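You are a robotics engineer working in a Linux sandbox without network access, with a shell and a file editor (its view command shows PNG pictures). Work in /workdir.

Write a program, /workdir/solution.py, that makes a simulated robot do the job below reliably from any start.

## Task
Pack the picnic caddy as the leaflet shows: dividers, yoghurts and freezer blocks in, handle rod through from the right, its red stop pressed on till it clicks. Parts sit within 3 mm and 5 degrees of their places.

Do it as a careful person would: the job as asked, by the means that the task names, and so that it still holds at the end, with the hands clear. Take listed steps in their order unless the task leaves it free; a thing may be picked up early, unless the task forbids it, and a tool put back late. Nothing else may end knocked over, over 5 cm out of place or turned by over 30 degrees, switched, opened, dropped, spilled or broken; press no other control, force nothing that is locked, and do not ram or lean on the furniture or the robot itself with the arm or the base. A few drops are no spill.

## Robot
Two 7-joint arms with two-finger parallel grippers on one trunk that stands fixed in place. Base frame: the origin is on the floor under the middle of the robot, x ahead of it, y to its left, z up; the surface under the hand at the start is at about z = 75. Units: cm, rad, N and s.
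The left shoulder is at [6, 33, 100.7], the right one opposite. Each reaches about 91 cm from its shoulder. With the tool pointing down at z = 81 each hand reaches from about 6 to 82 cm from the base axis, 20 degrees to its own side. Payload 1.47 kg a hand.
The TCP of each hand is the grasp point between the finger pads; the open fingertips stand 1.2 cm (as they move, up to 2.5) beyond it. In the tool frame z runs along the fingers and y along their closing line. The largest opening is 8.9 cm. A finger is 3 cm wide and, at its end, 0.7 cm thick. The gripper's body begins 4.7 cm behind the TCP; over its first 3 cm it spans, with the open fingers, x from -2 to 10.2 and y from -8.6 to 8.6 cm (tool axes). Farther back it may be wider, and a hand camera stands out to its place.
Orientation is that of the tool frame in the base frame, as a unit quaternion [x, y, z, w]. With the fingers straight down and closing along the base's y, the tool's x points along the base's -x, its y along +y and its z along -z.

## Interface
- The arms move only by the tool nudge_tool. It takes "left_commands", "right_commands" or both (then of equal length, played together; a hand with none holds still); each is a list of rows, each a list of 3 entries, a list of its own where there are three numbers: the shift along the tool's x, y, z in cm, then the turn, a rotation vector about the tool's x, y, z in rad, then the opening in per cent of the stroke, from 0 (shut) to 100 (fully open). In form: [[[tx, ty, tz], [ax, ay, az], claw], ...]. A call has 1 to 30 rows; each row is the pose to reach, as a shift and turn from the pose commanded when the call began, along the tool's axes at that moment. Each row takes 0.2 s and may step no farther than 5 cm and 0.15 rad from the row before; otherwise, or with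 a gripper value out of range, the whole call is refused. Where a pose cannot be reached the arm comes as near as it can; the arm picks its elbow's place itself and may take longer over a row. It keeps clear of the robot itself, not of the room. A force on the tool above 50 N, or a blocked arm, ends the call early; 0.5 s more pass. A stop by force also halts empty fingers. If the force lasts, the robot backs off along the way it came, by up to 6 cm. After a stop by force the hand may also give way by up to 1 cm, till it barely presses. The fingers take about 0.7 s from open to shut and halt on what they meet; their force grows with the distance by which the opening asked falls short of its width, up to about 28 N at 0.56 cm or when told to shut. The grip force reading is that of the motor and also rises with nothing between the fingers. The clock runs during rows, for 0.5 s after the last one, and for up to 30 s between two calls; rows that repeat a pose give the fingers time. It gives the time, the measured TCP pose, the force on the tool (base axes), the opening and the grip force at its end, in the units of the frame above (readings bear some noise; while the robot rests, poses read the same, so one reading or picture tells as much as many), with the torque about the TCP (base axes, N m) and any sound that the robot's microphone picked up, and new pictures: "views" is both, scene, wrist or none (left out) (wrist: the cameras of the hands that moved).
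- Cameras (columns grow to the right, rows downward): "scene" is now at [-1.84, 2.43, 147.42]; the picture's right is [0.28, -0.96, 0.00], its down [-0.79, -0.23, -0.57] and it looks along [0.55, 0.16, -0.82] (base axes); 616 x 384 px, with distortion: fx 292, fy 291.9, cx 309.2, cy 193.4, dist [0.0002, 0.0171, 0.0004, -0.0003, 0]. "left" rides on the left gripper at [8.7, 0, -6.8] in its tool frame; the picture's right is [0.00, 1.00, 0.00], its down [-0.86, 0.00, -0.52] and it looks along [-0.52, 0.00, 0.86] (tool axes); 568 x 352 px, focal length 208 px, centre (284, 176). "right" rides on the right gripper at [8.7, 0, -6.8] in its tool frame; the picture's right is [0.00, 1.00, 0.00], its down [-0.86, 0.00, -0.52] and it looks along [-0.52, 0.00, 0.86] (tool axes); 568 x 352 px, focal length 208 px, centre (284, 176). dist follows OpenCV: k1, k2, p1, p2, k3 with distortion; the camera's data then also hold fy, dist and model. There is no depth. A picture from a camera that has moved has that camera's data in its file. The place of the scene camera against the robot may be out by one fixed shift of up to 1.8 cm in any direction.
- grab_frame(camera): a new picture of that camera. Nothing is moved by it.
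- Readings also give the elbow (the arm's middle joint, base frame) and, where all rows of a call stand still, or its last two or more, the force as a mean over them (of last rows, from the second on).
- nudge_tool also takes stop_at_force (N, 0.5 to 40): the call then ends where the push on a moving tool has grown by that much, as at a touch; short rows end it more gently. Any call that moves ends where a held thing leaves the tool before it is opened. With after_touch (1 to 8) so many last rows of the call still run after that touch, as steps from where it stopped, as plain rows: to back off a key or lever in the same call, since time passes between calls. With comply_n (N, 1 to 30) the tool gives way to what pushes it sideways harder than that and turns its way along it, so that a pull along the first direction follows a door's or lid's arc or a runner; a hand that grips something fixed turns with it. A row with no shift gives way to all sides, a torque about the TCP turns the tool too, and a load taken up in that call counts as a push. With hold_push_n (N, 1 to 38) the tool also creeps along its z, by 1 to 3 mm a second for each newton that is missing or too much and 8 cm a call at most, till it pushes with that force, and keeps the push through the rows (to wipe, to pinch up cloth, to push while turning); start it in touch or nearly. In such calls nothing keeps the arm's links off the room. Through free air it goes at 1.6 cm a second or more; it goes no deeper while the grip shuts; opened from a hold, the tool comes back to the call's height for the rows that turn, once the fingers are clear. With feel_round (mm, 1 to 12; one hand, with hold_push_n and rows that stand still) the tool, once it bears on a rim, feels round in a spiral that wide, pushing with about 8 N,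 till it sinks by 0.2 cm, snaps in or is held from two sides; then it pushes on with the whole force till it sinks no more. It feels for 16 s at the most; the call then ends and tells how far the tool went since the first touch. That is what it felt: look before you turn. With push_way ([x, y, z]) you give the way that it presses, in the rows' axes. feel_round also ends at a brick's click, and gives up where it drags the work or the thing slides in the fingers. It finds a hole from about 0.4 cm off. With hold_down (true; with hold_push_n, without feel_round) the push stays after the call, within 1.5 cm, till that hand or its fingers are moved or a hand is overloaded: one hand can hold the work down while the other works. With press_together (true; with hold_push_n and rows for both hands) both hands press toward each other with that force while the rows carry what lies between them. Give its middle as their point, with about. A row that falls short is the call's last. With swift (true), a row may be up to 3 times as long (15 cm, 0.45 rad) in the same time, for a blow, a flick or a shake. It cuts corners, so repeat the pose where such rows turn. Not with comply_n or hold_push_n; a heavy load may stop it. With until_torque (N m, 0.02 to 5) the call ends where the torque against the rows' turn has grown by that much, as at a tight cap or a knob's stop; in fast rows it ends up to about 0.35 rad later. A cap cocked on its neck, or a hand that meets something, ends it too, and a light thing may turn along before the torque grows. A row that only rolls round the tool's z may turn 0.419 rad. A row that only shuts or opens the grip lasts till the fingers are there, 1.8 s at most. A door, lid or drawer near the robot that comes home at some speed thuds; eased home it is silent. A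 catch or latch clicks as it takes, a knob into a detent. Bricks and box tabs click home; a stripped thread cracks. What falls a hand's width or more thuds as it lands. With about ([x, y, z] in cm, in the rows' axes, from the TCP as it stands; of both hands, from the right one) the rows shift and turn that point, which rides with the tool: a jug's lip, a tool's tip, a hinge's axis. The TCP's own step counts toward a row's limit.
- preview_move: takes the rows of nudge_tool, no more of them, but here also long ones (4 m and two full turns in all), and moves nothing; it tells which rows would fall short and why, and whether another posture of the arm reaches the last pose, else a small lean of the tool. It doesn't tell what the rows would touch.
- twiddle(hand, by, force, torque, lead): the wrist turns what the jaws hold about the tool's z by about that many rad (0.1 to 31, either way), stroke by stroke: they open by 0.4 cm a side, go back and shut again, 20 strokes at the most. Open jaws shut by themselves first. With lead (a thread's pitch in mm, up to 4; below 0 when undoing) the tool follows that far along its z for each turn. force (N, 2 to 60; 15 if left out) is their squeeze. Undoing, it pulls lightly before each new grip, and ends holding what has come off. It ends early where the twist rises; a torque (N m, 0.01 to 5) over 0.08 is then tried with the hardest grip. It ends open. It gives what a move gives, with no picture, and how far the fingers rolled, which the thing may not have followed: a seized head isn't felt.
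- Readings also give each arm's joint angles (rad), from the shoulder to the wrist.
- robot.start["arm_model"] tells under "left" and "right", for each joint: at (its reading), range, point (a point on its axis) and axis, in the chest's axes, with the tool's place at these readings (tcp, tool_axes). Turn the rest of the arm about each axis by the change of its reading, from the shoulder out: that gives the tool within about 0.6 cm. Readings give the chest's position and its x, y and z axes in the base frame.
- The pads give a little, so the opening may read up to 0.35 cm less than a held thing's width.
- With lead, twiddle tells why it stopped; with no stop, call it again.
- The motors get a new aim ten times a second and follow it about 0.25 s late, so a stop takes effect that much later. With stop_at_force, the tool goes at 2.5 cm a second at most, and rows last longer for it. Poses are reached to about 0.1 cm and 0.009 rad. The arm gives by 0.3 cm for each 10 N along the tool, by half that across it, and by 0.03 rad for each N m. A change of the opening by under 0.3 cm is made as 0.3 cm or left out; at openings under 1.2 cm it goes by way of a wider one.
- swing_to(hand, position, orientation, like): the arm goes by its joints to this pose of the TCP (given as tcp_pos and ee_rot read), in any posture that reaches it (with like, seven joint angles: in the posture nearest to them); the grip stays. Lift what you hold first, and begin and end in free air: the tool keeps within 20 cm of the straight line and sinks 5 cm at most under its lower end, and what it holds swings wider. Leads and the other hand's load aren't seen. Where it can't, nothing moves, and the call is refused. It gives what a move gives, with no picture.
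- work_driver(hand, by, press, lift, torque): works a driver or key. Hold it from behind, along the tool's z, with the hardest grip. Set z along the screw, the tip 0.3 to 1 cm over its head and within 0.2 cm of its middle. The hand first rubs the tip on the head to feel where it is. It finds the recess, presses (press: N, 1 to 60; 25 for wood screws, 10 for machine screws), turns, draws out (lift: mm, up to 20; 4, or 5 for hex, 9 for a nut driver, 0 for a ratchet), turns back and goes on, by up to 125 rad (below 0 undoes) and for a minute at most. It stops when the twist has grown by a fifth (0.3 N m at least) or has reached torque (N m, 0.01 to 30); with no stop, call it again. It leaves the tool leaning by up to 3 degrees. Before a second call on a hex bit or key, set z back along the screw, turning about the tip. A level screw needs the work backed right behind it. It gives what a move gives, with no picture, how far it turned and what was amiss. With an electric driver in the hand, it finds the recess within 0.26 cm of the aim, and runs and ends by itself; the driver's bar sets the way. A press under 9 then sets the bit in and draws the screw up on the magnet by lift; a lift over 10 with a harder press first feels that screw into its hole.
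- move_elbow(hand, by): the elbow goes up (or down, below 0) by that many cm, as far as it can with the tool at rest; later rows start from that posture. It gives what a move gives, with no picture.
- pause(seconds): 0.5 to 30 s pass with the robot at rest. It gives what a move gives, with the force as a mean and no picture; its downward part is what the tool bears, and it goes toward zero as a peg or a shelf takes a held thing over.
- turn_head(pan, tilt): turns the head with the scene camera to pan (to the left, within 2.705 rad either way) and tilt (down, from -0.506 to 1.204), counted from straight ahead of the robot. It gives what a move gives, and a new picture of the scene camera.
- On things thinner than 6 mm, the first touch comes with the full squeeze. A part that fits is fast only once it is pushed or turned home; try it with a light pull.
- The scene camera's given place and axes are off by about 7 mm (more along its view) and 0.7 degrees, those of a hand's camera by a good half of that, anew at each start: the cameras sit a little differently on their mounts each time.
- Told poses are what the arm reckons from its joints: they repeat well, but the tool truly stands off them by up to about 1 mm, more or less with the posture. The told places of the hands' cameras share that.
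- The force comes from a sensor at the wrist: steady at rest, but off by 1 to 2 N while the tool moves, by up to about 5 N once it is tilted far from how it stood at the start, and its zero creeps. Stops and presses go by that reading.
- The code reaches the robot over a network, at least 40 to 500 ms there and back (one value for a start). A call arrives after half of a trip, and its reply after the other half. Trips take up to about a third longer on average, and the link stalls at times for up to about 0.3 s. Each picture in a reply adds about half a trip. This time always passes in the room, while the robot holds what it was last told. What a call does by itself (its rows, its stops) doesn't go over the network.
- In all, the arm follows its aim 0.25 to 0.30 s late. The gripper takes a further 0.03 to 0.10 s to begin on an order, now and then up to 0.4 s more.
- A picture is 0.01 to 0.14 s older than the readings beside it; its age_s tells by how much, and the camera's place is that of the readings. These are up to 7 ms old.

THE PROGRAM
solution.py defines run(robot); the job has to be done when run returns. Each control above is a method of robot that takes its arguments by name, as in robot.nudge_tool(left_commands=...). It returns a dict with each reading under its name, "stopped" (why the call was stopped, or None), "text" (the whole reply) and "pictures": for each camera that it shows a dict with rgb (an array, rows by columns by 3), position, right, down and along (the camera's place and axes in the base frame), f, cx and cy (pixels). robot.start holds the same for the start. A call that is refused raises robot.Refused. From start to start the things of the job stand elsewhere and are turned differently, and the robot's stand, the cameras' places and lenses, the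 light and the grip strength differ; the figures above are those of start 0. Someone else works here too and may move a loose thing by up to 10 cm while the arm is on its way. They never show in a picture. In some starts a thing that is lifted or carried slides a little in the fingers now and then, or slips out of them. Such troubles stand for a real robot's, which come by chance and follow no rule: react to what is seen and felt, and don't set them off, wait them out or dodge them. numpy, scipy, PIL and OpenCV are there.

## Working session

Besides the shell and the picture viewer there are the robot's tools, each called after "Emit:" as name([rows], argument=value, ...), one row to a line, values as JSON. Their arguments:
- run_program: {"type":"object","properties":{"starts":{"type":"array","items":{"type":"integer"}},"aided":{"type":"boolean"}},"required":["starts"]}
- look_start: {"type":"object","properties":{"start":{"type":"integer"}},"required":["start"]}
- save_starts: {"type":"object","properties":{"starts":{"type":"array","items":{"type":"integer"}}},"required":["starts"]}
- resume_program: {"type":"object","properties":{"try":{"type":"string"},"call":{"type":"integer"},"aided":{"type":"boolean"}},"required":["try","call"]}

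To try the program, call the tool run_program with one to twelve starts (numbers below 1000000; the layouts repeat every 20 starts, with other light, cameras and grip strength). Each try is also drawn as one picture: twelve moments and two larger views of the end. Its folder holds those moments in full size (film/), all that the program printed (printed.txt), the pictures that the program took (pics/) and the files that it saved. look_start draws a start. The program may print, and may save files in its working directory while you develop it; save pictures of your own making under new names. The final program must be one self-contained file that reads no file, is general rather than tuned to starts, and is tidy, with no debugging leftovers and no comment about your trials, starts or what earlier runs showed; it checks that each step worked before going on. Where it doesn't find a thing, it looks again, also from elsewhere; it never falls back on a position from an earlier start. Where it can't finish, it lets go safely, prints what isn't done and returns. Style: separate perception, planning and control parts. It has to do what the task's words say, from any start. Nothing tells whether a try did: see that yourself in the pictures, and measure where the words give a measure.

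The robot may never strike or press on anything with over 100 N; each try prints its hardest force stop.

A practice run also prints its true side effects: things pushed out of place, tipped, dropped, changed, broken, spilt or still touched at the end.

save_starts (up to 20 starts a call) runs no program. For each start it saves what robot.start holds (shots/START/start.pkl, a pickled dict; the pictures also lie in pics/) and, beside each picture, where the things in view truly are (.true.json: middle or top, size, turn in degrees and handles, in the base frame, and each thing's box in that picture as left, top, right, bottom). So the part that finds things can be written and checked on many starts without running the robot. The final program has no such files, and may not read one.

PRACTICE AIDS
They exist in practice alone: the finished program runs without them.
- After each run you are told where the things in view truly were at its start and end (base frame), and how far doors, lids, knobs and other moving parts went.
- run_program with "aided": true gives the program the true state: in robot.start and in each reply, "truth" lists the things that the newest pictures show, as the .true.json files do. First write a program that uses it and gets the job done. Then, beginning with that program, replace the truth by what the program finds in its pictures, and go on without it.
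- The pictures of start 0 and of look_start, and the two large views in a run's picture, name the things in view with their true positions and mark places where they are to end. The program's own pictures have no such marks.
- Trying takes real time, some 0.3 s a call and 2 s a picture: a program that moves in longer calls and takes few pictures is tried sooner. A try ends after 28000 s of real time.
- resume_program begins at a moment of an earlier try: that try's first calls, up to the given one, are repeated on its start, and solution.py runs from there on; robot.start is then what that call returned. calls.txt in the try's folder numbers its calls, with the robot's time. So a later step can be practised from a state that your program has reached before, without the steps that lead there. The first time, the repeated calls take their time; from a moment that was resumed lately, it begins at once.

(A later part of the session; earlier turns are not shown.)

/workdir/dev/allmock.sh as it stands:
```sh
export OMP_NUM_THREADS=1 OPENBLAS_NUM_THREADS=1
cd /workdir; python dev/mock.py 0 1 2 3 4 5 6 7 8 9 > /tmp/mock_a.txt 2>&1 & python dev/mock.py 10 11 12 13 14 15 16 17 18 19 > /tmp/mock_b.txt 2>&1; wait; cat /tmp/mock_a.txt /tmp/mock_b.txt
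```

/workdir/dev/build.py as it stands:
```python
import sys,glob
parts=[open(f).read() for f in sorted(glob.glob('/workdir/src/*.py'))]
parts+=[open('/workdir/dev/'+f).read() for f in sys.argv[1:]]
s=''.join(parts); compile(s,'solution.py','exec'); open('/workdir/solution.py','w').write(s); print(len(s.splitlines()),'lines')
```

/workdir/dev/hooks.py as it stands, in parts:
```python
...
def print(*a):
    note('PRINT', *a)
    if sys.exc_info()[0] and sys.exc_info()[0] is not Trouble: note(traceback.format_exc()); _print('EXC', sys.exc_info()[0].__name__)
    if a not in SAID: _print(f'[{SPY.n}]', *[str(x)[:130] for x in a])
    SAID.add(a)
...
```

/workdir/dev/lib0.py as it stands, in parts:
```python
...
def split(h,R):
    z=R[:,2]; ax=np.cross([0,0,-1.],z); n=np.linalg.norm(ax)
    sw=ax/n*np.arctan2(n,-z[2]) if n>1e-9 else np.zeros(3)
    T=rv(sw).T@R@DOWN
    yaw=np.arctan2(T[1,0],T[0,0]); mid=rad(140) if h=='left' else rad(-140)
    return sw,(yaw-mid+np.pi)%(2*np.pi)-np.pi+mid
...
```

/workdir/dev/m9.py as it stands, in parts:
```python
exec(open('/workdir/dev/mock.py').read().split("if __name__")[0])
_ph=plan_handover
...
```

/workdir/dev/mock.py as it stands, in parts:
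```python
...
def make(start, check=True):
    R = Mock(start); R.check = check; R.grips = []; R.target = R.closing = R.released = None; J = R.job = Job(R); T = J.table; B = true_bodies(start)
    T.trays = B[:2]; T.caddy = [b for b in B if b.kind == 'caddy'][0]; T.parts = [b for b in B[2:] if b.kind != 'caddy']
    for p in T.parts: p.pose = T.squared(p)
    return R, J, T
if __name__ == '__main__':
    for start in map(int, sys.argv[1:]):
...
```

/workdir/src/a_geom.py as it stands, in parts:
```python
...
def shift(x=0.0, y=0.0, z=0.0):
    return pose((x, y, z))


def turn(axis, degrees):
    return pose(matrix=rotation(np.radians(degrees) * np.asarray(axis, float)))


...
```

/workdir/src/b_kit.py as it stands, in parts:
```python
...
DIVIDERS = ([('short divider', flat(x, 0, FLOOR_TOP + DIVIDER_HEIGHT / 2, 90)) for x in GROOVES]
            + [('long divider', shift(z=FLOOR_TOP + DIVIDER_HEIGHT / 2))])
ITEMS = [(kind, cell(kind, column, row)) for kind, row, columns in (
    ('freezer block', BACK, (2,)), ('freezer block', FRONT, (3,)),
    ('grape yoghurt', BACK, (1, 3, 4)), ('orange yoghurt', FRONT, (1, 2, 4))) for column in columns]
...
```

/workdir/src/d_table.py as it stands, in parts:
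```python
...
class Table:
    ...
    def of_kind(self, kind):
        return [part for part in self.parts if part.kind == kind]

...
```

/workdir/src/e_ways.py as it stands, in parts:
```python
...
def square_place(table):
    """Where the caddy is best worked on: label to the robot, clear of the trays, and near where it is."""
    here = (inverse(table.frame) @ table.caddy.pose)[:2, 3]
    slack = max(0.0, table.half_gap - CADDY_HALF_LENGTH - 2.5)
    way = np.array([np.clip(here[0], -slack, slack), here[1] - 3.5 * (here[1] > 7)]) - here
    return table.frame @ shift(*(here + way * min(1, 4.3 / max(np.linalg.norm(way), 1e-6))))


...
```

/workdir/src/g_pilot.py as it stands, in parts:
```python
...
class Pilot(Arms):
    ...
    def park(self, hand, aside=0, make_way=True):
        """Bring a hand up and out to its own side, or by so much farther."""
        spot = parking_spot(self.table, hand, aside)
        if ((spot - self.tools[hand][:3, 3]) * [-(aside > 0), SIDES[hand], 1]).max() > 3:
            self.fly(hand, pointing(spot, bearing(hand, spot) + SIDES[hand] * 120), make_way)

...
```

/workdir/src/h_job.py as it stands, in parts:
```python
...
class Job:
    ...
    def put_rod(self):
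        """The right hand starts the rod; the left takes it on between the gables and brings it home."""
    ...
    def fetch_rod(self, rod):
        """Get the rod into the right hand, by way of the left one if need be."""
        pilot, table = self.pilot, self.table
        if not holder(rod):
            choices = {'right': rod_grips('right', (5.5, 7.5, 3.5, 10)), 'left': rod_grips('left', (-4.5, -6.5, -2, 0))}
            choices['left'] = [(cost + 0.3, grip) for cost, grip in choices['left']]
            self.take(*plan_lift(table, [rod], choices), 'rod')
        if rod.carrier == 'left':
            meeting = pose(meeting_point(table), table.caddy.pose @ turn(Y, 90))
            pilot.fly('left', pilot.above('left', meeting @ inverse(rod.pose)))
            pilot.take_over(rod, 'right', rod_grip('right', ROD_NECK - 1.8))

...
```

```bash
cd /workdir; cat src/c_fit.py
```

```text
# ======================================================================================
# Perception: cameras and model fitting
# ======================================================================================

HANDS = ('left', 'right')
OPPONENT = np.array([[0.33, 0.34, 0.33], [0.8, -0.8, 0.0], [0.4, 0.4, -0.8]], 'f4')

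# Hue and its tolerance, then the least and the greatest depth of colour, against the table's white.
TINTS = {
    'tray': (150, 30, 0.07, 0.28),
    'caddy': (-63, 9, 0.27, 0.75),
    'label': (-130, 30, 0.14, 1.0),
    'short divider': (-72, 10, 0.14, 0.40),
    'long divider': (-72, 10, 0.14, 0.40),
    'freezer block': (148, 16, 0.28, 2.0),
    'grape yoghurt': (24, 38, 0.14, 2.0),
    'orange yoghurt': (-57, 15, 0.22, 2.0),
    'rod': (-43, 12, 0.22, 0.65),
    'stop': (-6, 12, 0.5, 2.0),
}


class Mount:
    """What is known of one camera: the error of its told place, and its colour cast."""

    def __init__(self, spread):
        self.error = np.eye(4)
        self.spread = np.array(spread, float)
        self.gains = np.ones(3, 'f4')


class View:
    """One picture, with the camera's pose and the state of both hands."""

    def __init__(self, name, picture, mount, tools, openings, elbows):
        self.name, self.mount, self.tools = name, mount, tools
        self.rgb = np.asarray(picture['rgb'])
        axes = np.array([picture[key] for key in ('right', 'down', 'along')], float).T
        self.told = pose(picture['position'], Rotation.from_matrix(axes).as_matrix())
        self.focal = np.array([picture['f'], picture.get('fy', picture['f'])], float)
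        self.centre = np.array([picture['cx'], picture['cy']], float) - 0.5
        if picture.get('dist') is not None:
            lens = np.array([[self.focal[0], 0, self.centre[0]], [0, self.focal[1], self.centre[1]], [0, 0, 1]])
            self.rgb = cv2.undistort(self.rgb, lens, np.array(picture['dist'], float))
        self.size = np.array(self.rgb.shape[1::-1])
        self.colours = self.rgb.astype('f4') @ OPPONENT.T
        self.wobble, self.likenesses = np.eye(4), {}
        self.arms = [(arm_solids(tools[hand], openings[hand], elbows[hand], hand != name), tools[hand])
                     for hand in HANDS]

    @property
    def camera(self):
        return self.told @ self.mount.error @ self.wobble

    def project(self, points):
        """Pixels of points in the base frame, and whether they fall inside the picture."""
        local = apply(inverse(self.camera), points)
        pixels = local[..., :2] / np.maximum(local[..., 2:], 0.1) * self.focal + self.centre
        inside = (local[..., 2] > 1) & ((pixels > 3) & (pixels < self.size - 4)).all(-1)
        return pixels, inside

    def rays(self, pixels):
        local = (np.asarray(pixels, float) - self.centre) / self.focal
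        return np.concatenate([local, np.ones_like(local[..., :1])], -1) @ self.camera[:3, :3].T

    def likeness(self, kind):
        """How much each pixel has the colour of a kind of thing, from 0 to 1."""
        if kind not in self.likenesses:
            logs = np.log(cv2.GaussianBlur(self.rgb.astype('f4'), (0, 0), 0.7) * self.mount.gains + 12)
            red, blue = logs[..., 0] - logs[..., 1], logs[..., 2] - logs[..., 1]
            hue, tolerance, least, greatest = TINTS[kind]
            depth = np.hypot(red, blue)
            margins = ((tolerance - np.abs(wrap(np.degrees(np.arctan2(blue, red)) - hue))) / 6,
                       (depth - least) / 0.05, (greatest - depth) / 0.1)
            self.likenesses[kind] = np.clip(np.minimum.reduce(margins) + 0.5, 0, 1)
        return self.likenesses[kind]

    def on_level(self, pixels, height):
        """Where the pixels' rays meet a horizontal plane."""
        rays, eye = self.rays(pixels), self.camera[:3, 3]
        return eye + rays * ((height - eye[2]) / np.minimum(rays[..., 2:], -1e-3))


class Body:
    """A thing with a pose: in the base frame, a hand's tool frame or another body's frame."""

    def __init__(self, kind, frame, carrier=None):
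        self.kind, self.shape, self.pose, self.carrier = kind, SHAPES[kind], frame, carrier
        self.origin = frame
        self.support, self.tint, self.shown = 0.0, 0.0, False
        self.doubts, self.corrections = 0, 0

    def at(self, tools=None):
        """The pose in the base frame, with the hands at these poses."""
        if self.carrier in HANDS:
            return tools[self.carrier] @ self.pose
        return self.carrier.at(tools) @ self.pose if self.carrier else self.pose

    def stiffness(self, spread):
        """Inverse covariance in the body's axes, of a spread in its carrier's axes.

        A held body turns about the pads, any other about its own origin. A round one keeps its spin.
        """
        pivot = PAD_MIDDLE if self.carrier in HANDS else self.pose[:3, 3]
        rates = adjoint(shift(*-pivot) @ self.pose) / spread[:, None]
        return rates.T @ rates + np.diag([0, 0, 0, 0, 0, 1e7 * bool(self.shape.profile)])


def sample(image, pixels, method=cv2.INTER_LINEAR):
    pixels = pixels.astype('f4')
    return cv2.remap(image, pixels[..., 0], pixels[..., 1], method)


def holder(body):
    """The hand that carries a body, if any."""
    return holder(body.carrier) if isinstance(body.carrier, Body) else body.carrier


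def hidden(view, points, others, margin=0.08):
    """Which points in the base frame lie behind an arm or one of the bodies."""
    result = np.zeros(len(points), bool)
    eye = view.camera[:3, 3]
    for solids, frame in view.arms + [(body.shape, body.at(view.tools)) for body in others]:
        back = inverse(frame)
        local_eye, local = apply(back, eye), apply(back, points)
        near = ~result & solids.may_block(local_eye, local)
        if near.any():
            result[near] = solids.blocks(local_eye, local[near], margin)
    return result


class Trace:
    """The edge points of a body that one view shows."""

    def __init__(self, view, body, others):
        self.view, self.body = view, body
        frame, eye = body.at(view.tools), view.camera[:3, 3]
        local_eye = apply(inverse(frame), eye)
        points, tangents = body.shape.edges(local_eye)
        keep = view.project(apply(frame, points))[1]
        keep[keep] = ~body.shape.blocks(local_eye, points[keep])
        points, tangents = points[keep], tangents[keep]
        rays = points - local_eye
        sideways = unit(np.cross(rays, tangents)) * np.linalg.norm(rays, axis=1)[:, None] / view.focal[0]
        keep = np.abs((unit(rays) * tangents).sum(1)) < 0.97
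        for offset in (-2, 2):
            keep &= ~hidden(view, apply(frame, points + offset * sideways), others, 0.3)
        covered = [body.shape.blocks(local_eye, local_eye + 3 * (rays + offset * sideways), 0.0)
                   for offset in (-0.7, 0.7)]
        tangents = np.where((covered[1] & ~covered[0])[:, None], -tangents, tangents)
        self.points, self.tangents = points[keep], tangents[keep]
        self.outline = (covered[0] != covered[1])[keep]

    def place(self):
        """Camera-frame points, pixels and pixel normals, which point outward on the outline."""
        view = self.view
        frame = inverse(view.camera) @ self.body.at(view.tools)
        local = apply(frame, self.points)
        normals = unit(np.cross(local, self.tangents @ frame[:3, :3].T)[:, :2])
        return local, local[:, :2] / local[:, 2:] * view.focal + view.centre, normals, frame

    def measure(self, reach):
        """Look along each normal for the edge; keep where it is and how distinct."""
        _, pixels, normals, _ = self.place()
        step = 0.5 if reach < 5 else 1.0
        offsets = np.arange(-np.ceil(reach / step) - 2, np.ceil(reach / step) + 3) * step
        along = normals[:, ::-1] * [1, -1]
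        profile = 0
        for tap in (-1.2, 0, 1.2):
            at = ((pixels + tap * along)[:, None] + offsets[:, None] * normals[:, None]).astype('f4')
            profile = profile + cv2.remap(self.view.colours, at[..., 0], at[..., 1], cv2.INTER_CUBIC,
                                          borderMode=cv2.BORDER_REPLICATE) / 3
        slope = np.linalg.norm(profile[:, 2:] - profile[:, :-2], axis=2) / (2 * step)
        before, middle, after = slope[:, :-2], slope[:, 1:-1], slope[:, 2:]
        peaks = np.where((middle >= before) & (middle > after), middle, 0)
        best = (peaks * np.exp(-0.5 * (offsets[2:-2] / (0.6 * reach)) ** 2)).argmax(1)
        a, b, c = (values[np.arange(len(best)), best] for values in (before, peaks, after))
        found = offsets[2:-2][best] + step * np.clip(0.5 * (a - c) / np.minimum(a - 2 * b + c, -1e-6), -0.5, 0.5)
        self.targets = pixels + found[:, None] * normals
        self.strength = b ** 2 / (b ** 2 + 8.0 ** 2)

    def linearise(self):
        """Residuals in pixels, and their rates for a small motion of the body and of the camera."""
        local, pixels, normals, frame = self.place()
        lateral = normals * self.view.focal / local[:, 2:]
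        rate = np.c_[lateral, -(lateral * local[:, :2]).sum(1) / local[:, 2]]
        turned = rate @ frame[:3, :3]
        return (((self.targets - pixels) * normals).sum(1),
                np.c_[turned, np.cross(self.points, turned)], -np.c_[rate, np.cross(local, rate)])


def spreads(x, y, z, about_x, about_y, about_z):
    return np.array([x, y, z, *np.radians([about_x, about_y, about_z])])


VIEW_WOBBLE = spreads(0.05, 0.05, 0.05, 0.1, 0.1, 0.1)
LEAST_SUPPORT, AMPLE_SUPPORT = 0.55, 0.92


def fit(views, free, others=(), mounts=(), reaches=(4, 3, 2, 2, 1.5)):
    """Move bodies, and camera mounts, till the bodies' edges lie on those in the views.

    free maps each body to how far it may be from its present pose, along and about its
    carrier's axes. Each body's support becomes the share of its outline that was found in place,
    or less where its colour is lacking.
    """
    slots = ([(body, 'pose', body.stiffness(spread)) for body, spread in free.items()]
             + [(mount, 'error', np.diag(mount.spread ** -2)) for mount in mounts]
             + [(view, 'wobble', np.diag(VIEW_WOBBLE ** -2)) for view in views])
    index = {id(owner): np.arange(6 * i, 6 * i + 6) for i, (owner, _, _) in enumerate(slots)}
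    for view in views:
        view.wobble = np.eye(4)
    origins = [np.eye(4) if field == 'error' else getattr(owner, field) for owner, field, _ in slots]
    stiffness = block_diag(*[block for _, _, block in slots])
    everything = list(dict.fromkeys([*free, *others]))
    for reach in reaches:
        traces = [Trace(view, body, [other for other in everything if other is not body])
                  for view in views for body in free]
        traces = [trace for trace in traces if len(trace.points) > 3]
        for trace in traces:
            trace.measure(reach)
        for scale in (0.6 * reach, 0.3 * reach, 0.25 * reach):
            strays = [inverse(origin) @ getattr(owner, field) for origin, (owner, field, _) in zip(origins, slots)]
            matrix = stiffness.copy()
            vector = -stiffness @ np.concatenate([np.r_[stray[:3, 3], rotvec(stray)] for stray in strays])
            for trace in traces:
                residual, by_body, by_camera = trace.linearise()
                weight = trace.strength * np.where(trace.outline, 1.0, 0.4) / (1 + (residual / scale) ** 2)
                terms = [(trace.body, by_body), (trace.view, by_camera), (trace.view.mount, by_camera),
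                         (trace.body.carrier, by_body @ adjoint(inverse(trace.body.pose)))]
                columns = np.concatenate([index[id(owner)] for owner, _ in terms if id(owner) in index])
                rates = np.hstack([rate for owner, rate in terms if id(owner) in index])
                matrix[np.ix_(columns, columns)] += rates.T @ (weight[:, None] * rates)
                vector[columns] += rates.T @ (weight * residual)
            for (owner, field, _), step in zip(slots, np.linalg.solve(matrix, vector).reshape(-1, 6)):
                setattr(owner, field, getattr(owner, field) @ pose(step[:3], rotation(step[3:])))
    for body in free:
        own = [trace for trace in traces if trace.body is body]
        body.tint, body.shown = tint(own), sum(trace.outline.sum() for trace in own) > 20
        body.support = support(own) * min(1.0, 0.4 + 4 * body.tint)
    return traces


def runs_lengthwise(shape, tangents):
    return np.abs(tangents[:, np.argmax(shape.high - shape.low)]) > 0.8


def tint(traces):
    """The share of the pixels just inside an outline that have the body's colour."""
    total, count = 0.0, 1e-6
    for trace in traces:
        _, pixels, normals, _ = trace.place()
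        total += sample(trace.view.likeness(trace.body.kind), (pixels - 2 * normals)[None])[0] @ trace.outline
        count += trace.outline.sum()
    return float(total / count)


def support(traces):
    """The share of an outline that was found in place.

    Its ends count as much as its long sides, and each view about as much as any other.
    """
    total, weight = 0.0, 1e-6
    for trace in traces:
        hits = (np.abs(trace.linearise()[0]) < 1.0) & (trace.strength > 0.15)
        lengthwise = runs_lengthwise(trace.body.shape, trace.tangents)
        for group in (hits[trace.outline & lengthwise], hits[trace.outline & ~lengthwise]):
            total += group.sum() / (len(group) + 15)
            weight += len(group) / (len(group) + 15)
    return float(total / weight)


def merit(body):
    """How well a fitted body's outline and colour agree with the views; standing on its head is less likely."""
    return body.support + 0.5 * body.tint - 0.05 * (body.pose[2, 2] < -0.9 and not holder(body))


def edge_maps(view, blur):
    """For each of eight directions, how distinct an edge across it lies within so many pixels."""
    colours = cv2.GaussianBlur(view.colours, (0, 0), 0.8)
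    across, down = (cv2.Sobel(colours, -1, dx, 1 - dx, scale=0.125) for dx in (1, 0))
    whole = (across ** 2 + down ** 2).sum(2) + 1e-6
    maps = []
    for c, s, _ in ring(1, 0, 16)[:8]:
        share = ((c * across + s * down) ** 2).sum(2)
        maps.append(cv2.dilate((share / (share + 5.0 ** 2) * (share / whole) ** 3).astype('f4'),
                               np.ones((2 * blur + 1,) * 2)))
    return np.array(maps)


def scan(views, body, others, count=3):
    """The likeliest poses of a body that slid and turned a little: on the table, or between the pads."""
    plane = shift(*PAD_MIDDLE) @ turn(X, 90) if body.carrier in HANDS else pose(body.pose[:3, 3])
    in_plane = inverse(plane) @ body.pose
    radius = np.linalg.norm(apply(in_plane, body.shape.skeleton)[:, :2], axis=1).max()
    spins = body.shape.profile and abs(in_plane[2, 2]) > 0.95
    angles = np.linspace(-24, 24, 2 * round(1.7 * radius) + 1) if not spins else [0.0]
    slides = np.stack(np.meshgrid(*[np.linspace(-2, 2, 21)] * 2, [0], indexing='ij'), -1).reshape(-1, 3)
    scores = np.zeros((len(angles), len(slides)))
    for view in views:
        trace, frame = Trace(view, body, others), body.at(view.tools) @ inverse(in_plane)
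        if trace.outline.sum() < 10:
            continue
        maps = edge_maps(view, int(np.ceil(0.1 * view.focal[0] / gap(frame, view.camera)[0])))
        points, tangents = trace.points[trace.outline], trace.tangents[trace.outline]
        lengthwise = runs_lengthwise(body.shape, tangents)
        weights = 1 / (np.where(lengthwise, lengthwise.sum(), (~lengthwise).sum()) + 15)
        for row, angle in zip(scores, angles):
            turned = frame @ turn(Z, angle) @ in_plane
            ways = view.project(apply(turned, points + 0.1 * tangents))[0] - view.project(apply(turned, points))[0]
            directions = np.round(np.arctan2(ways[:, 0], -ways[:, 1]) * 8 / np.pi).astype(int) % 8
            pixels, inside = view.project(apply(turned, points) + (slides @ frame[:3, :3].T)[:, None])
            columns, lines = np.moveaxis(np.where(inside[..., None], pixels.round(), 0).astype(int), -1, 0)
            row += (maps[directions, lines, columns] * inside) @ weights
    scores = scores.reshape(len(angles), 21, 21)
    peaks = np.argwhere(scores >= maximum_filter(scores, 5))
    return [plane @ shift(*slides[21 * i + j]) @ turn(Z, angles[k]) @ in_plane
            for k, i, j in sorted(peaks, key=lambda peak: -scores[tuple(peak)])[:count]]


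def apparent_shift(views, body, frame):
    """By how many pixels a body would move in the views, at the most, if it had another pose."""
    change = inverse(body.pose) @ frame
    points = [body.shape.low * Z, body.shape.high * Z] if body.shape.profile else np.vstack(body.shape.corners)
    shifts = [0.0]
    for view in views:
        (a, inside), (b, _) = (view.project(apply(body.at(view.tools) @ t, points)) for t in (np.eye(4), change))
        shifts += list(np.linalg.norm(a - b, axis=1)[inside])
    return max(shifts)


def try_around(views, body, origin, others, spread, margin):
    """Fit a body anew from the likeliest poses near one. A pose elsewhere has to look different, and better by a margin."""
    first = body.pose
    fits = [(merit(body) + margin, body.pose, body.support, body.tint)]
    body.pose = origin
    for body.pose in scan(views, body, others):
        fit(views, {body: spread}, others, reaches=(4, 3, 2, 1.5))
        same = np.less(gap(first, body.pose), (0.5, 3)).all()
        if body.shown and (same or apparent_shift(views, body, first) > 3):
            fits.append((merit(body) + margin * same, body.pose, body.support, body.tint))
    _, body.pose, body.support, body.tint = max(fits, key=lambda option: option[0])
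    body.shown = True
```

```bash
cd /workdir; cat > dev/m11.py <<'EOF'
exec(open('/workdir/dev/mock.py').read().split("if __name__")[0])
_rg = rod_grips
for start in eval(sys.argv[1]):
    out = []
    for hand, st in (('left', -4.5), ('left', -2), ('left', -8.5), ('left', -10.5), ('right', 3.5), ('right', 5.5), ('right', 10)):
        R, J, T = make(start)
        T.caddy.pose = square_place(T); T.known = True
        for kind, place in DIVIDERS + ITEMS:
            p = [p for p in T.of_kind(kind) if not p.carrier][0]; p.pose, p.carrier = place, T.caddy
        rod = T.of_kind('rod')[0]
        if hand == 'right': rod.pose = T.trays[1].pose @ shift(0, -3, 1.5) @ turn(Y, 90)
        rod_grips = lambda h, s, hand=hand, st=st: _rg(h, (st,)) if h == hand else []
        try:
            J.pilot.park('left'); J.pilot.park('right'); R.worst = {}
            J.put_rod(); out.append(f"{hand[0]}{st}: ok {R.worst['gap'][0]:.1f}")
        except Trouble as e: out.append(f'{hand[0]}{st}: {str(e)[:18]}')
    print(start, *out, sep=' | ', flush=True)
EOF
export OMP_NUM_THREADS=1 OPENBLAS_NUM_THREADS=1; (python dev/m11.py "range(0,5)" > /tmp/a.txt 2>&1 & python dev/m11.py "range(5,10)" > /tmp/b.txt 2>&1; wait); cat /tmp/a.txt /tmp/b.txt
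```

```text
0 | l-4.5: ok 2.7 | l-2: ok 0.3 | l-8.5: ok 2.7 | l-10.5: ok 2.7 | r3.5: ok 0.5 | r5.5: ok 2.5 | r10: ok 2.4
1 | l-4.5: ok 2.3 | l-2: ok 0.3 | l-8.5: ok 2.3 | l-10.5: ok 2.3 | r3.5: ok 0.5 | r5.5: ok 2.5 | r10: ok 2.0
2 | l-4.5: ok 1.8 | l-2: ok 0.3 | l-8.5: ok 1.8 | l-10.5: ok 1.8 | r3.5: ok 0.5 | r5.5: ok 2.5 | r10: ok 1.5
3 | l-4.5: ok 2.7 | l-2: ok 0.3 | l-8.5: ok 2.7 | l-10.5: ok 2.7 | r3.5: ok 0.5 | r5.5: ok 2.5 | r10: ok 2.4
4 | l-4.5: ok 2.7 | l-2: ok 0.3 | l-8.5: ok 2.7 | l-10.5: ok 2.7 | r3.5: ok 0.5 | r5.5: ok 2.5 | r10: ok 2.4
5 | l-4.5: ok 1.2 | l-2: ok 0.3 | l-8.5: ok 1.2 | l-10.5: ok 1.2 | r3.5: ok 0.5 | r5.5: ok 2.2 | r10: ok 1.0
6 | l-4.5: ok 2.8 | l-2: ok 0.3 | l-8.5: ok 6.8 | l-10.5: ok 7.1 | r3.5: ok 0.5 | r5.5: ok 2.5 | r10: ok 6.8
7 | l-4.5: ok 1.2 | l-2: ok 0.3 | l-8.5: ok 1.2 | l-10.5: ok 1.2 | r3.5: ok 0.5 | r5.5: ok 2.5 | r10: ok 1.0
8 | l-4.5: ok 2.7 | l-2: ok 0.3 | l-8.5: ok 2.7 | l-10.5: ok 2.7 | r3.5: ok 0.5 | r5.5: ok 2.2 | r10: ok 2.4
9 | l-4.5: ok 2.7 | l-2: ok 0.3 | l-8.5: ok 2.7 | l-10.5: ok 2.7 | r3.5: ok 0.5 | r5.5: ok 2.5 | r10: ok 2.4
```

```bash
cd /workdir; python - <<'EOF'
import sys; sys.path.insert(0,'dev'); from ed import F
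with F('src/h_job.py') as f:
    f.sub("rod_grips('right', (5.5, 7.5, 3.5, 10)), 'left': rod_grips('left', (-4.5, -6.5, -2, 0))}", "rod_grips('right', (5.5, 7.5, 10, 4)), 'left': rod_grips('left', (-4.5, -6.5, -9, -3))}")
EOF
grep -v "see s+l+r\|see l+l+l+l\|see r+r+r+r" runs/026_start57/notes.txt | tail -42 | cut -c1-190; cat dev/k8.py
```

```text
75 197 FORGET rod [ 53.77 -44.29  76.15]
84 244   rest rod  [ 53.67 -44.61  75.75] [ 0.9  -0.43  0.01] 0.74
92 290 FORGET rod [ 53.67 -44.61  75.75]
92 290   rest freezer block  [ 43.79 -35.98  80.14] [ 0.   -0.01  1.  ] 0.88
92 290   rest rod  [24.95 17.98 82.15] [ 0.27 -0.89  0.38] 0.55
92 290   plan rod 1.18 right [24.95 17.98 82.15] tool z [ 0.11 -0.36 -0.93] grip [-1.35  0.    5.5 ] yaw 107 open 3.05 0.0s
97 328   see r | rod s0.05 d0.00/0.0 err[ -8.35 -28.12  81.25] tilt 91
97 328 PRINT thread the rod: the rod is not where it was
97 328 RECOVER
101 330 FORGET rod [24.95 17.98 82.15]
127 438 FORGET freezer block [ 43.75 -36.02  80.13]
127 438   rest rod  [ 53.87 -44.82  76.  ] [ 0.88 -0.47  0.03] 0.79
135 481 FORGET rod [ 53.87 -44.82  76.  ]
135 481   rest freezer block  [ 43.76 -35.98  80.13] [ 0.01 -0.01  1.  ] 0.85
144 528   rest rod  [ 24.71 -31.04  81.09] [0.44 0.82 0.36] 0.65
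144 528   plan rod 11.87 right [ 24.71 -31.04  81.09] tool z [ 0.17  0.32 -0.93] grip [-1.35  0.    5.5 ] yaw -118 open 3.05 0.0s
152 567   see r | rod s0.11 d0.00/0.0 err[ -8.59 -77.14  80.19] tilt 91
152 567 PRINT thread the rod: the rod is not where it was
152 567 RECOVER
156 568 FORGET rod [ 24.71 -31.04  81.09]
185 673 FORGET freezer block [ 43.74 -35.77  80.11]
193 712   rest freezer block  [ 43.76 -35.98  80.13] [ 0.01 -0.01  1.  ] 0.87
213 796 FORGET grape yoghurt [ 43.82 -20.58  80.29]
213 796 FORGET freezer block [ 43.83 -35.84  80.12]
221 832   rest grape yoghurt  [ 43.79 -20.72  80.3 ] [-0.  0.  1.] 0.93
221 832   rest freezer block  [ 43.78 -35.96  80.24] [-0. -0.  1.] 0.92
221 832 PRINT thread the rod: no rod was found
221 832 RECOVER
251 940   rest rod  [27.87 18.99 79.03] [-0.22  0.95 -0.22] 0.68
251 940   plan rod 1.16 right [27.87 18.99 79.03] tool z [ 0.05 -0.22 -0.97] grip [-1.35  0.    5.5 ] yaw -77 open 3.05 0.0s
257 967   see r | rod s0.16 d0.00/0.0 err[ -5.43 -27.11  78.13] tilt 91
257 967 PRINT thread the rod: the rod is not where it was
257 967 RECOVER
261 969 FORGET rod [27.87 18.99 79.03]
287 1071 FORGET freezer block [ 43.73 -35.64  80.2 ]
295 1110   rest freezer block  [ 43.81 -36.2   80.1 ] [-0.01  0.07  1.  ] 0.87
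312 1187 FORGET grape yoghurt [ 43.82 -20.57  80.28]
312 1187 FORGET freezer block [ 43.84 -36.    80.1 ]
320 1226   rest grape yoghurt  [ 43.81 -20.72  80.31] [-0.  0.  1.] 0.92
320 1226   rest freezer block  [ 43.79 -35.95  80.24] [-0. -0.  1.] 0.92
320 1226 PRINT thread the rod: no rod was found
325 1256 PRINT Not done: thread the rod; press the stop on
# search on logged circle views: k8.py run n n n n
exec(open('/workdir/dev/lib1.py').read())
run = sys.argv[1]; ns = sys.argv[2:]
M = new_mounts()
V = [load_view(f'/workdir/runs/{run}/v{int(n):04d}.pkl', M, True) for n in ns]
for v in V: v.mount.gains = v.d['gains']
T = load_table(V[-1].d, M)
print(T.missing()); _c = choose
def choose(ev, bodies, known, count, least):
    for b in bodies: print('   ', least, b.pose[:3, 3], b.pose[:3, 2], 's %.2f total %.2f' % (b.support, merit(b) + ev.score(b.pose)), [true_err(b, v) for v in V if not np.isnan(true_err(b, v)[0])][-1])
    return _c(ev, bodies, known, count, least)
n = len(T.parts); t0 = time.time()
T.add_missing(V, True); print([(p.kind, p.pose[:3, 3], p.pose[:3, 2], p.support) for p in T.parts[n:]], round(time.time() - t0))
```

```bash
cd /workdir; python dev/build.py hooks.py; bash dev/allmock.sh | cut -c1-200
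```

```text
2505 lines
0 calls 303 [] gap 1.73  block, -strain -1.35 he kit, room -0.05 top on, hands 1.50 ivider, 27 cL*6 sL sL sL lL fL fR gL gL gR oL oL oR rL rR*2 rL*6 sL
1 calls 288 [] gap 0.93  block, -strain -1.54 he kit, room -0.05 top on, hands 1.50 ivider, 25 sL sL sL lL fL fR gL gL gL oL oL oR rL rR*4 rL*8 sL
2 calls 284 [] gap 0.97 oghurt, -strain -1.42 oghurt, room -0.05 top on, hands 0.73 oghurt, 56 sL sL sL lL fR/24 fR gL gR/12 gR/12 oL oL/12 oR rL rR*3 rL*7 sL
3 calls 298 [] gap 2.12  block, -strain -1.25 he kit, room -0.05 top on, hands 1.50 ivider, 27 cL*9 sL sL sL lL fL fR gL gL gR oL oL oR rL rR*1 rL*5 sL
4 calls 302 [] gap 0.79 ivider, -strain -1.09  block, room -0.05 top on, hands 0.31 ivider, 40 cL*5 sL sL sL lL fL/12 fR/12 gL gL gL/24 oL oL oL rL rR*1 rL*5 sL
5 calls 288 [] gap 1.23 he rod, -strain -1.12 he kit, room -0.05 top on, hands 0.61 he rod, 36 sL sL sL lL fR fR gL gR gR oL oR oR rL rR*6 rL*10 sL
6 calls 296 [] gap 2.80 he rod, -strain -1.50 he kit, room -0.05 top on, hands 1.50 ivider, 24 cL*13 sL sL sL lL fR fR gR gR gR oR oR oR rL rR*5 rL*9 sL
7 calls 290 [] gap 1.23 he rod, -strain -0.90  block, room -0.05 top on, hands 0.61 he rod, 45 sL sL sL lL fR/24 fR gL gL/12 gL/24 oL oL oR rL rR*6 rL*10 sL
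8 calls 296 [] gap 2.71 he rod, -strain -0.88 he kit, room -0.05 top on, hands 1.50 ivider, 25 cL*6 sL sL sL lL fR fR gL gR gR oL oR oR rL rR*2 rL*6 sL
9 calls 286 [] gap 1.49  block, -strain -1.24  block, room -0.05 top on, hands 1.50 ivider, 24 sL sL sL lL fL fR gL gL gL oL oL oL rL rR*6 rL*10 sL
10 calls 297 [] gap 1.75 he rod, -strain -1.52 he kit, room -0.05 top on, hands 1.05 he rod, 25 cL*6 sL sL sL lL fR fR gR gR gR oR oR oR rL rR*2 rL*6 sL
11 calls 295 [] gap 1.86  block, -strain -1.28 he kit, room -0.05 top on, hands 1.50 ivider, 24 cL*9 sL sL sL lL fL fL gL gL gL oL oL oL rL rR*1 rL*5 sL
12 calls 296 [] gap 0.55 oghurt, -strain -1.08 he kit, room -0.05 top on, hands 0.61 he rod, 25 cL*12 sL sL sL lL fR fR gL gR gR oL oR oR rL rR*4 rL*8 sL
13 calls 289 [] gap 1.71 ivider, -strain -0.78 he kit, room -0.05 top on, hands 1.50 ivider, 25 sL sL sL lL fR fR gL gR gR oL oR oR rL rR*5 rL*9 sL
14 calls 278 [] gap 0.79 ivider, -strain -1.12 he kit, room -0.05 top on, hands 0.31 ivider, 41 sL sL sL lL fR fR gL gR gR oL oL oL rR rL*7 sL
15 calls 288 [] gap 1.23 he rod, -strain -1.35 oghurt, room -0.05 top on, hands 0.61 he rod, 48 sL sL sL lL fR/24 fR gL gR/12 gR/12 oL oL oR rL rR*1 rL*5 sL
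16 calls 294 [] gap 2.27 he rod, -strain -1.01 he kit, room -0.05 top on, hands 1.50 ivider, 42 cL*8 sL sL sL lL fR fR gL gR gR oL oL oL rL rR*1 rL*5 sL
17 calls 302 [] gap 0.97 oghurt, -strain -1.10 he kit, room -0.05 top on, hands 0.61 he rod, 26 cL*10 sL sL sL lL fR fR gL gR gR oL oR oR rL rR*2 rL*6 sL
18 calls 305 [] gap 1.70 ivider, -strain -1.26 he kit, room -0.05 top on, hands 1.50 ivider, 25 cL*7 sL sL sL lL fL/12 fR gL gL gR oL oL oR rL rR*-0 rL*4 sL
19 calls 301 [] gap 1.23 he rod, -strain -1.11 he kit, room -0.05 top on, hands 0.61 he rod, 24 cL*7 sL sL sL lL fR fR gL gR gR oL oR oR rL rR*3 rL*7 sL
```

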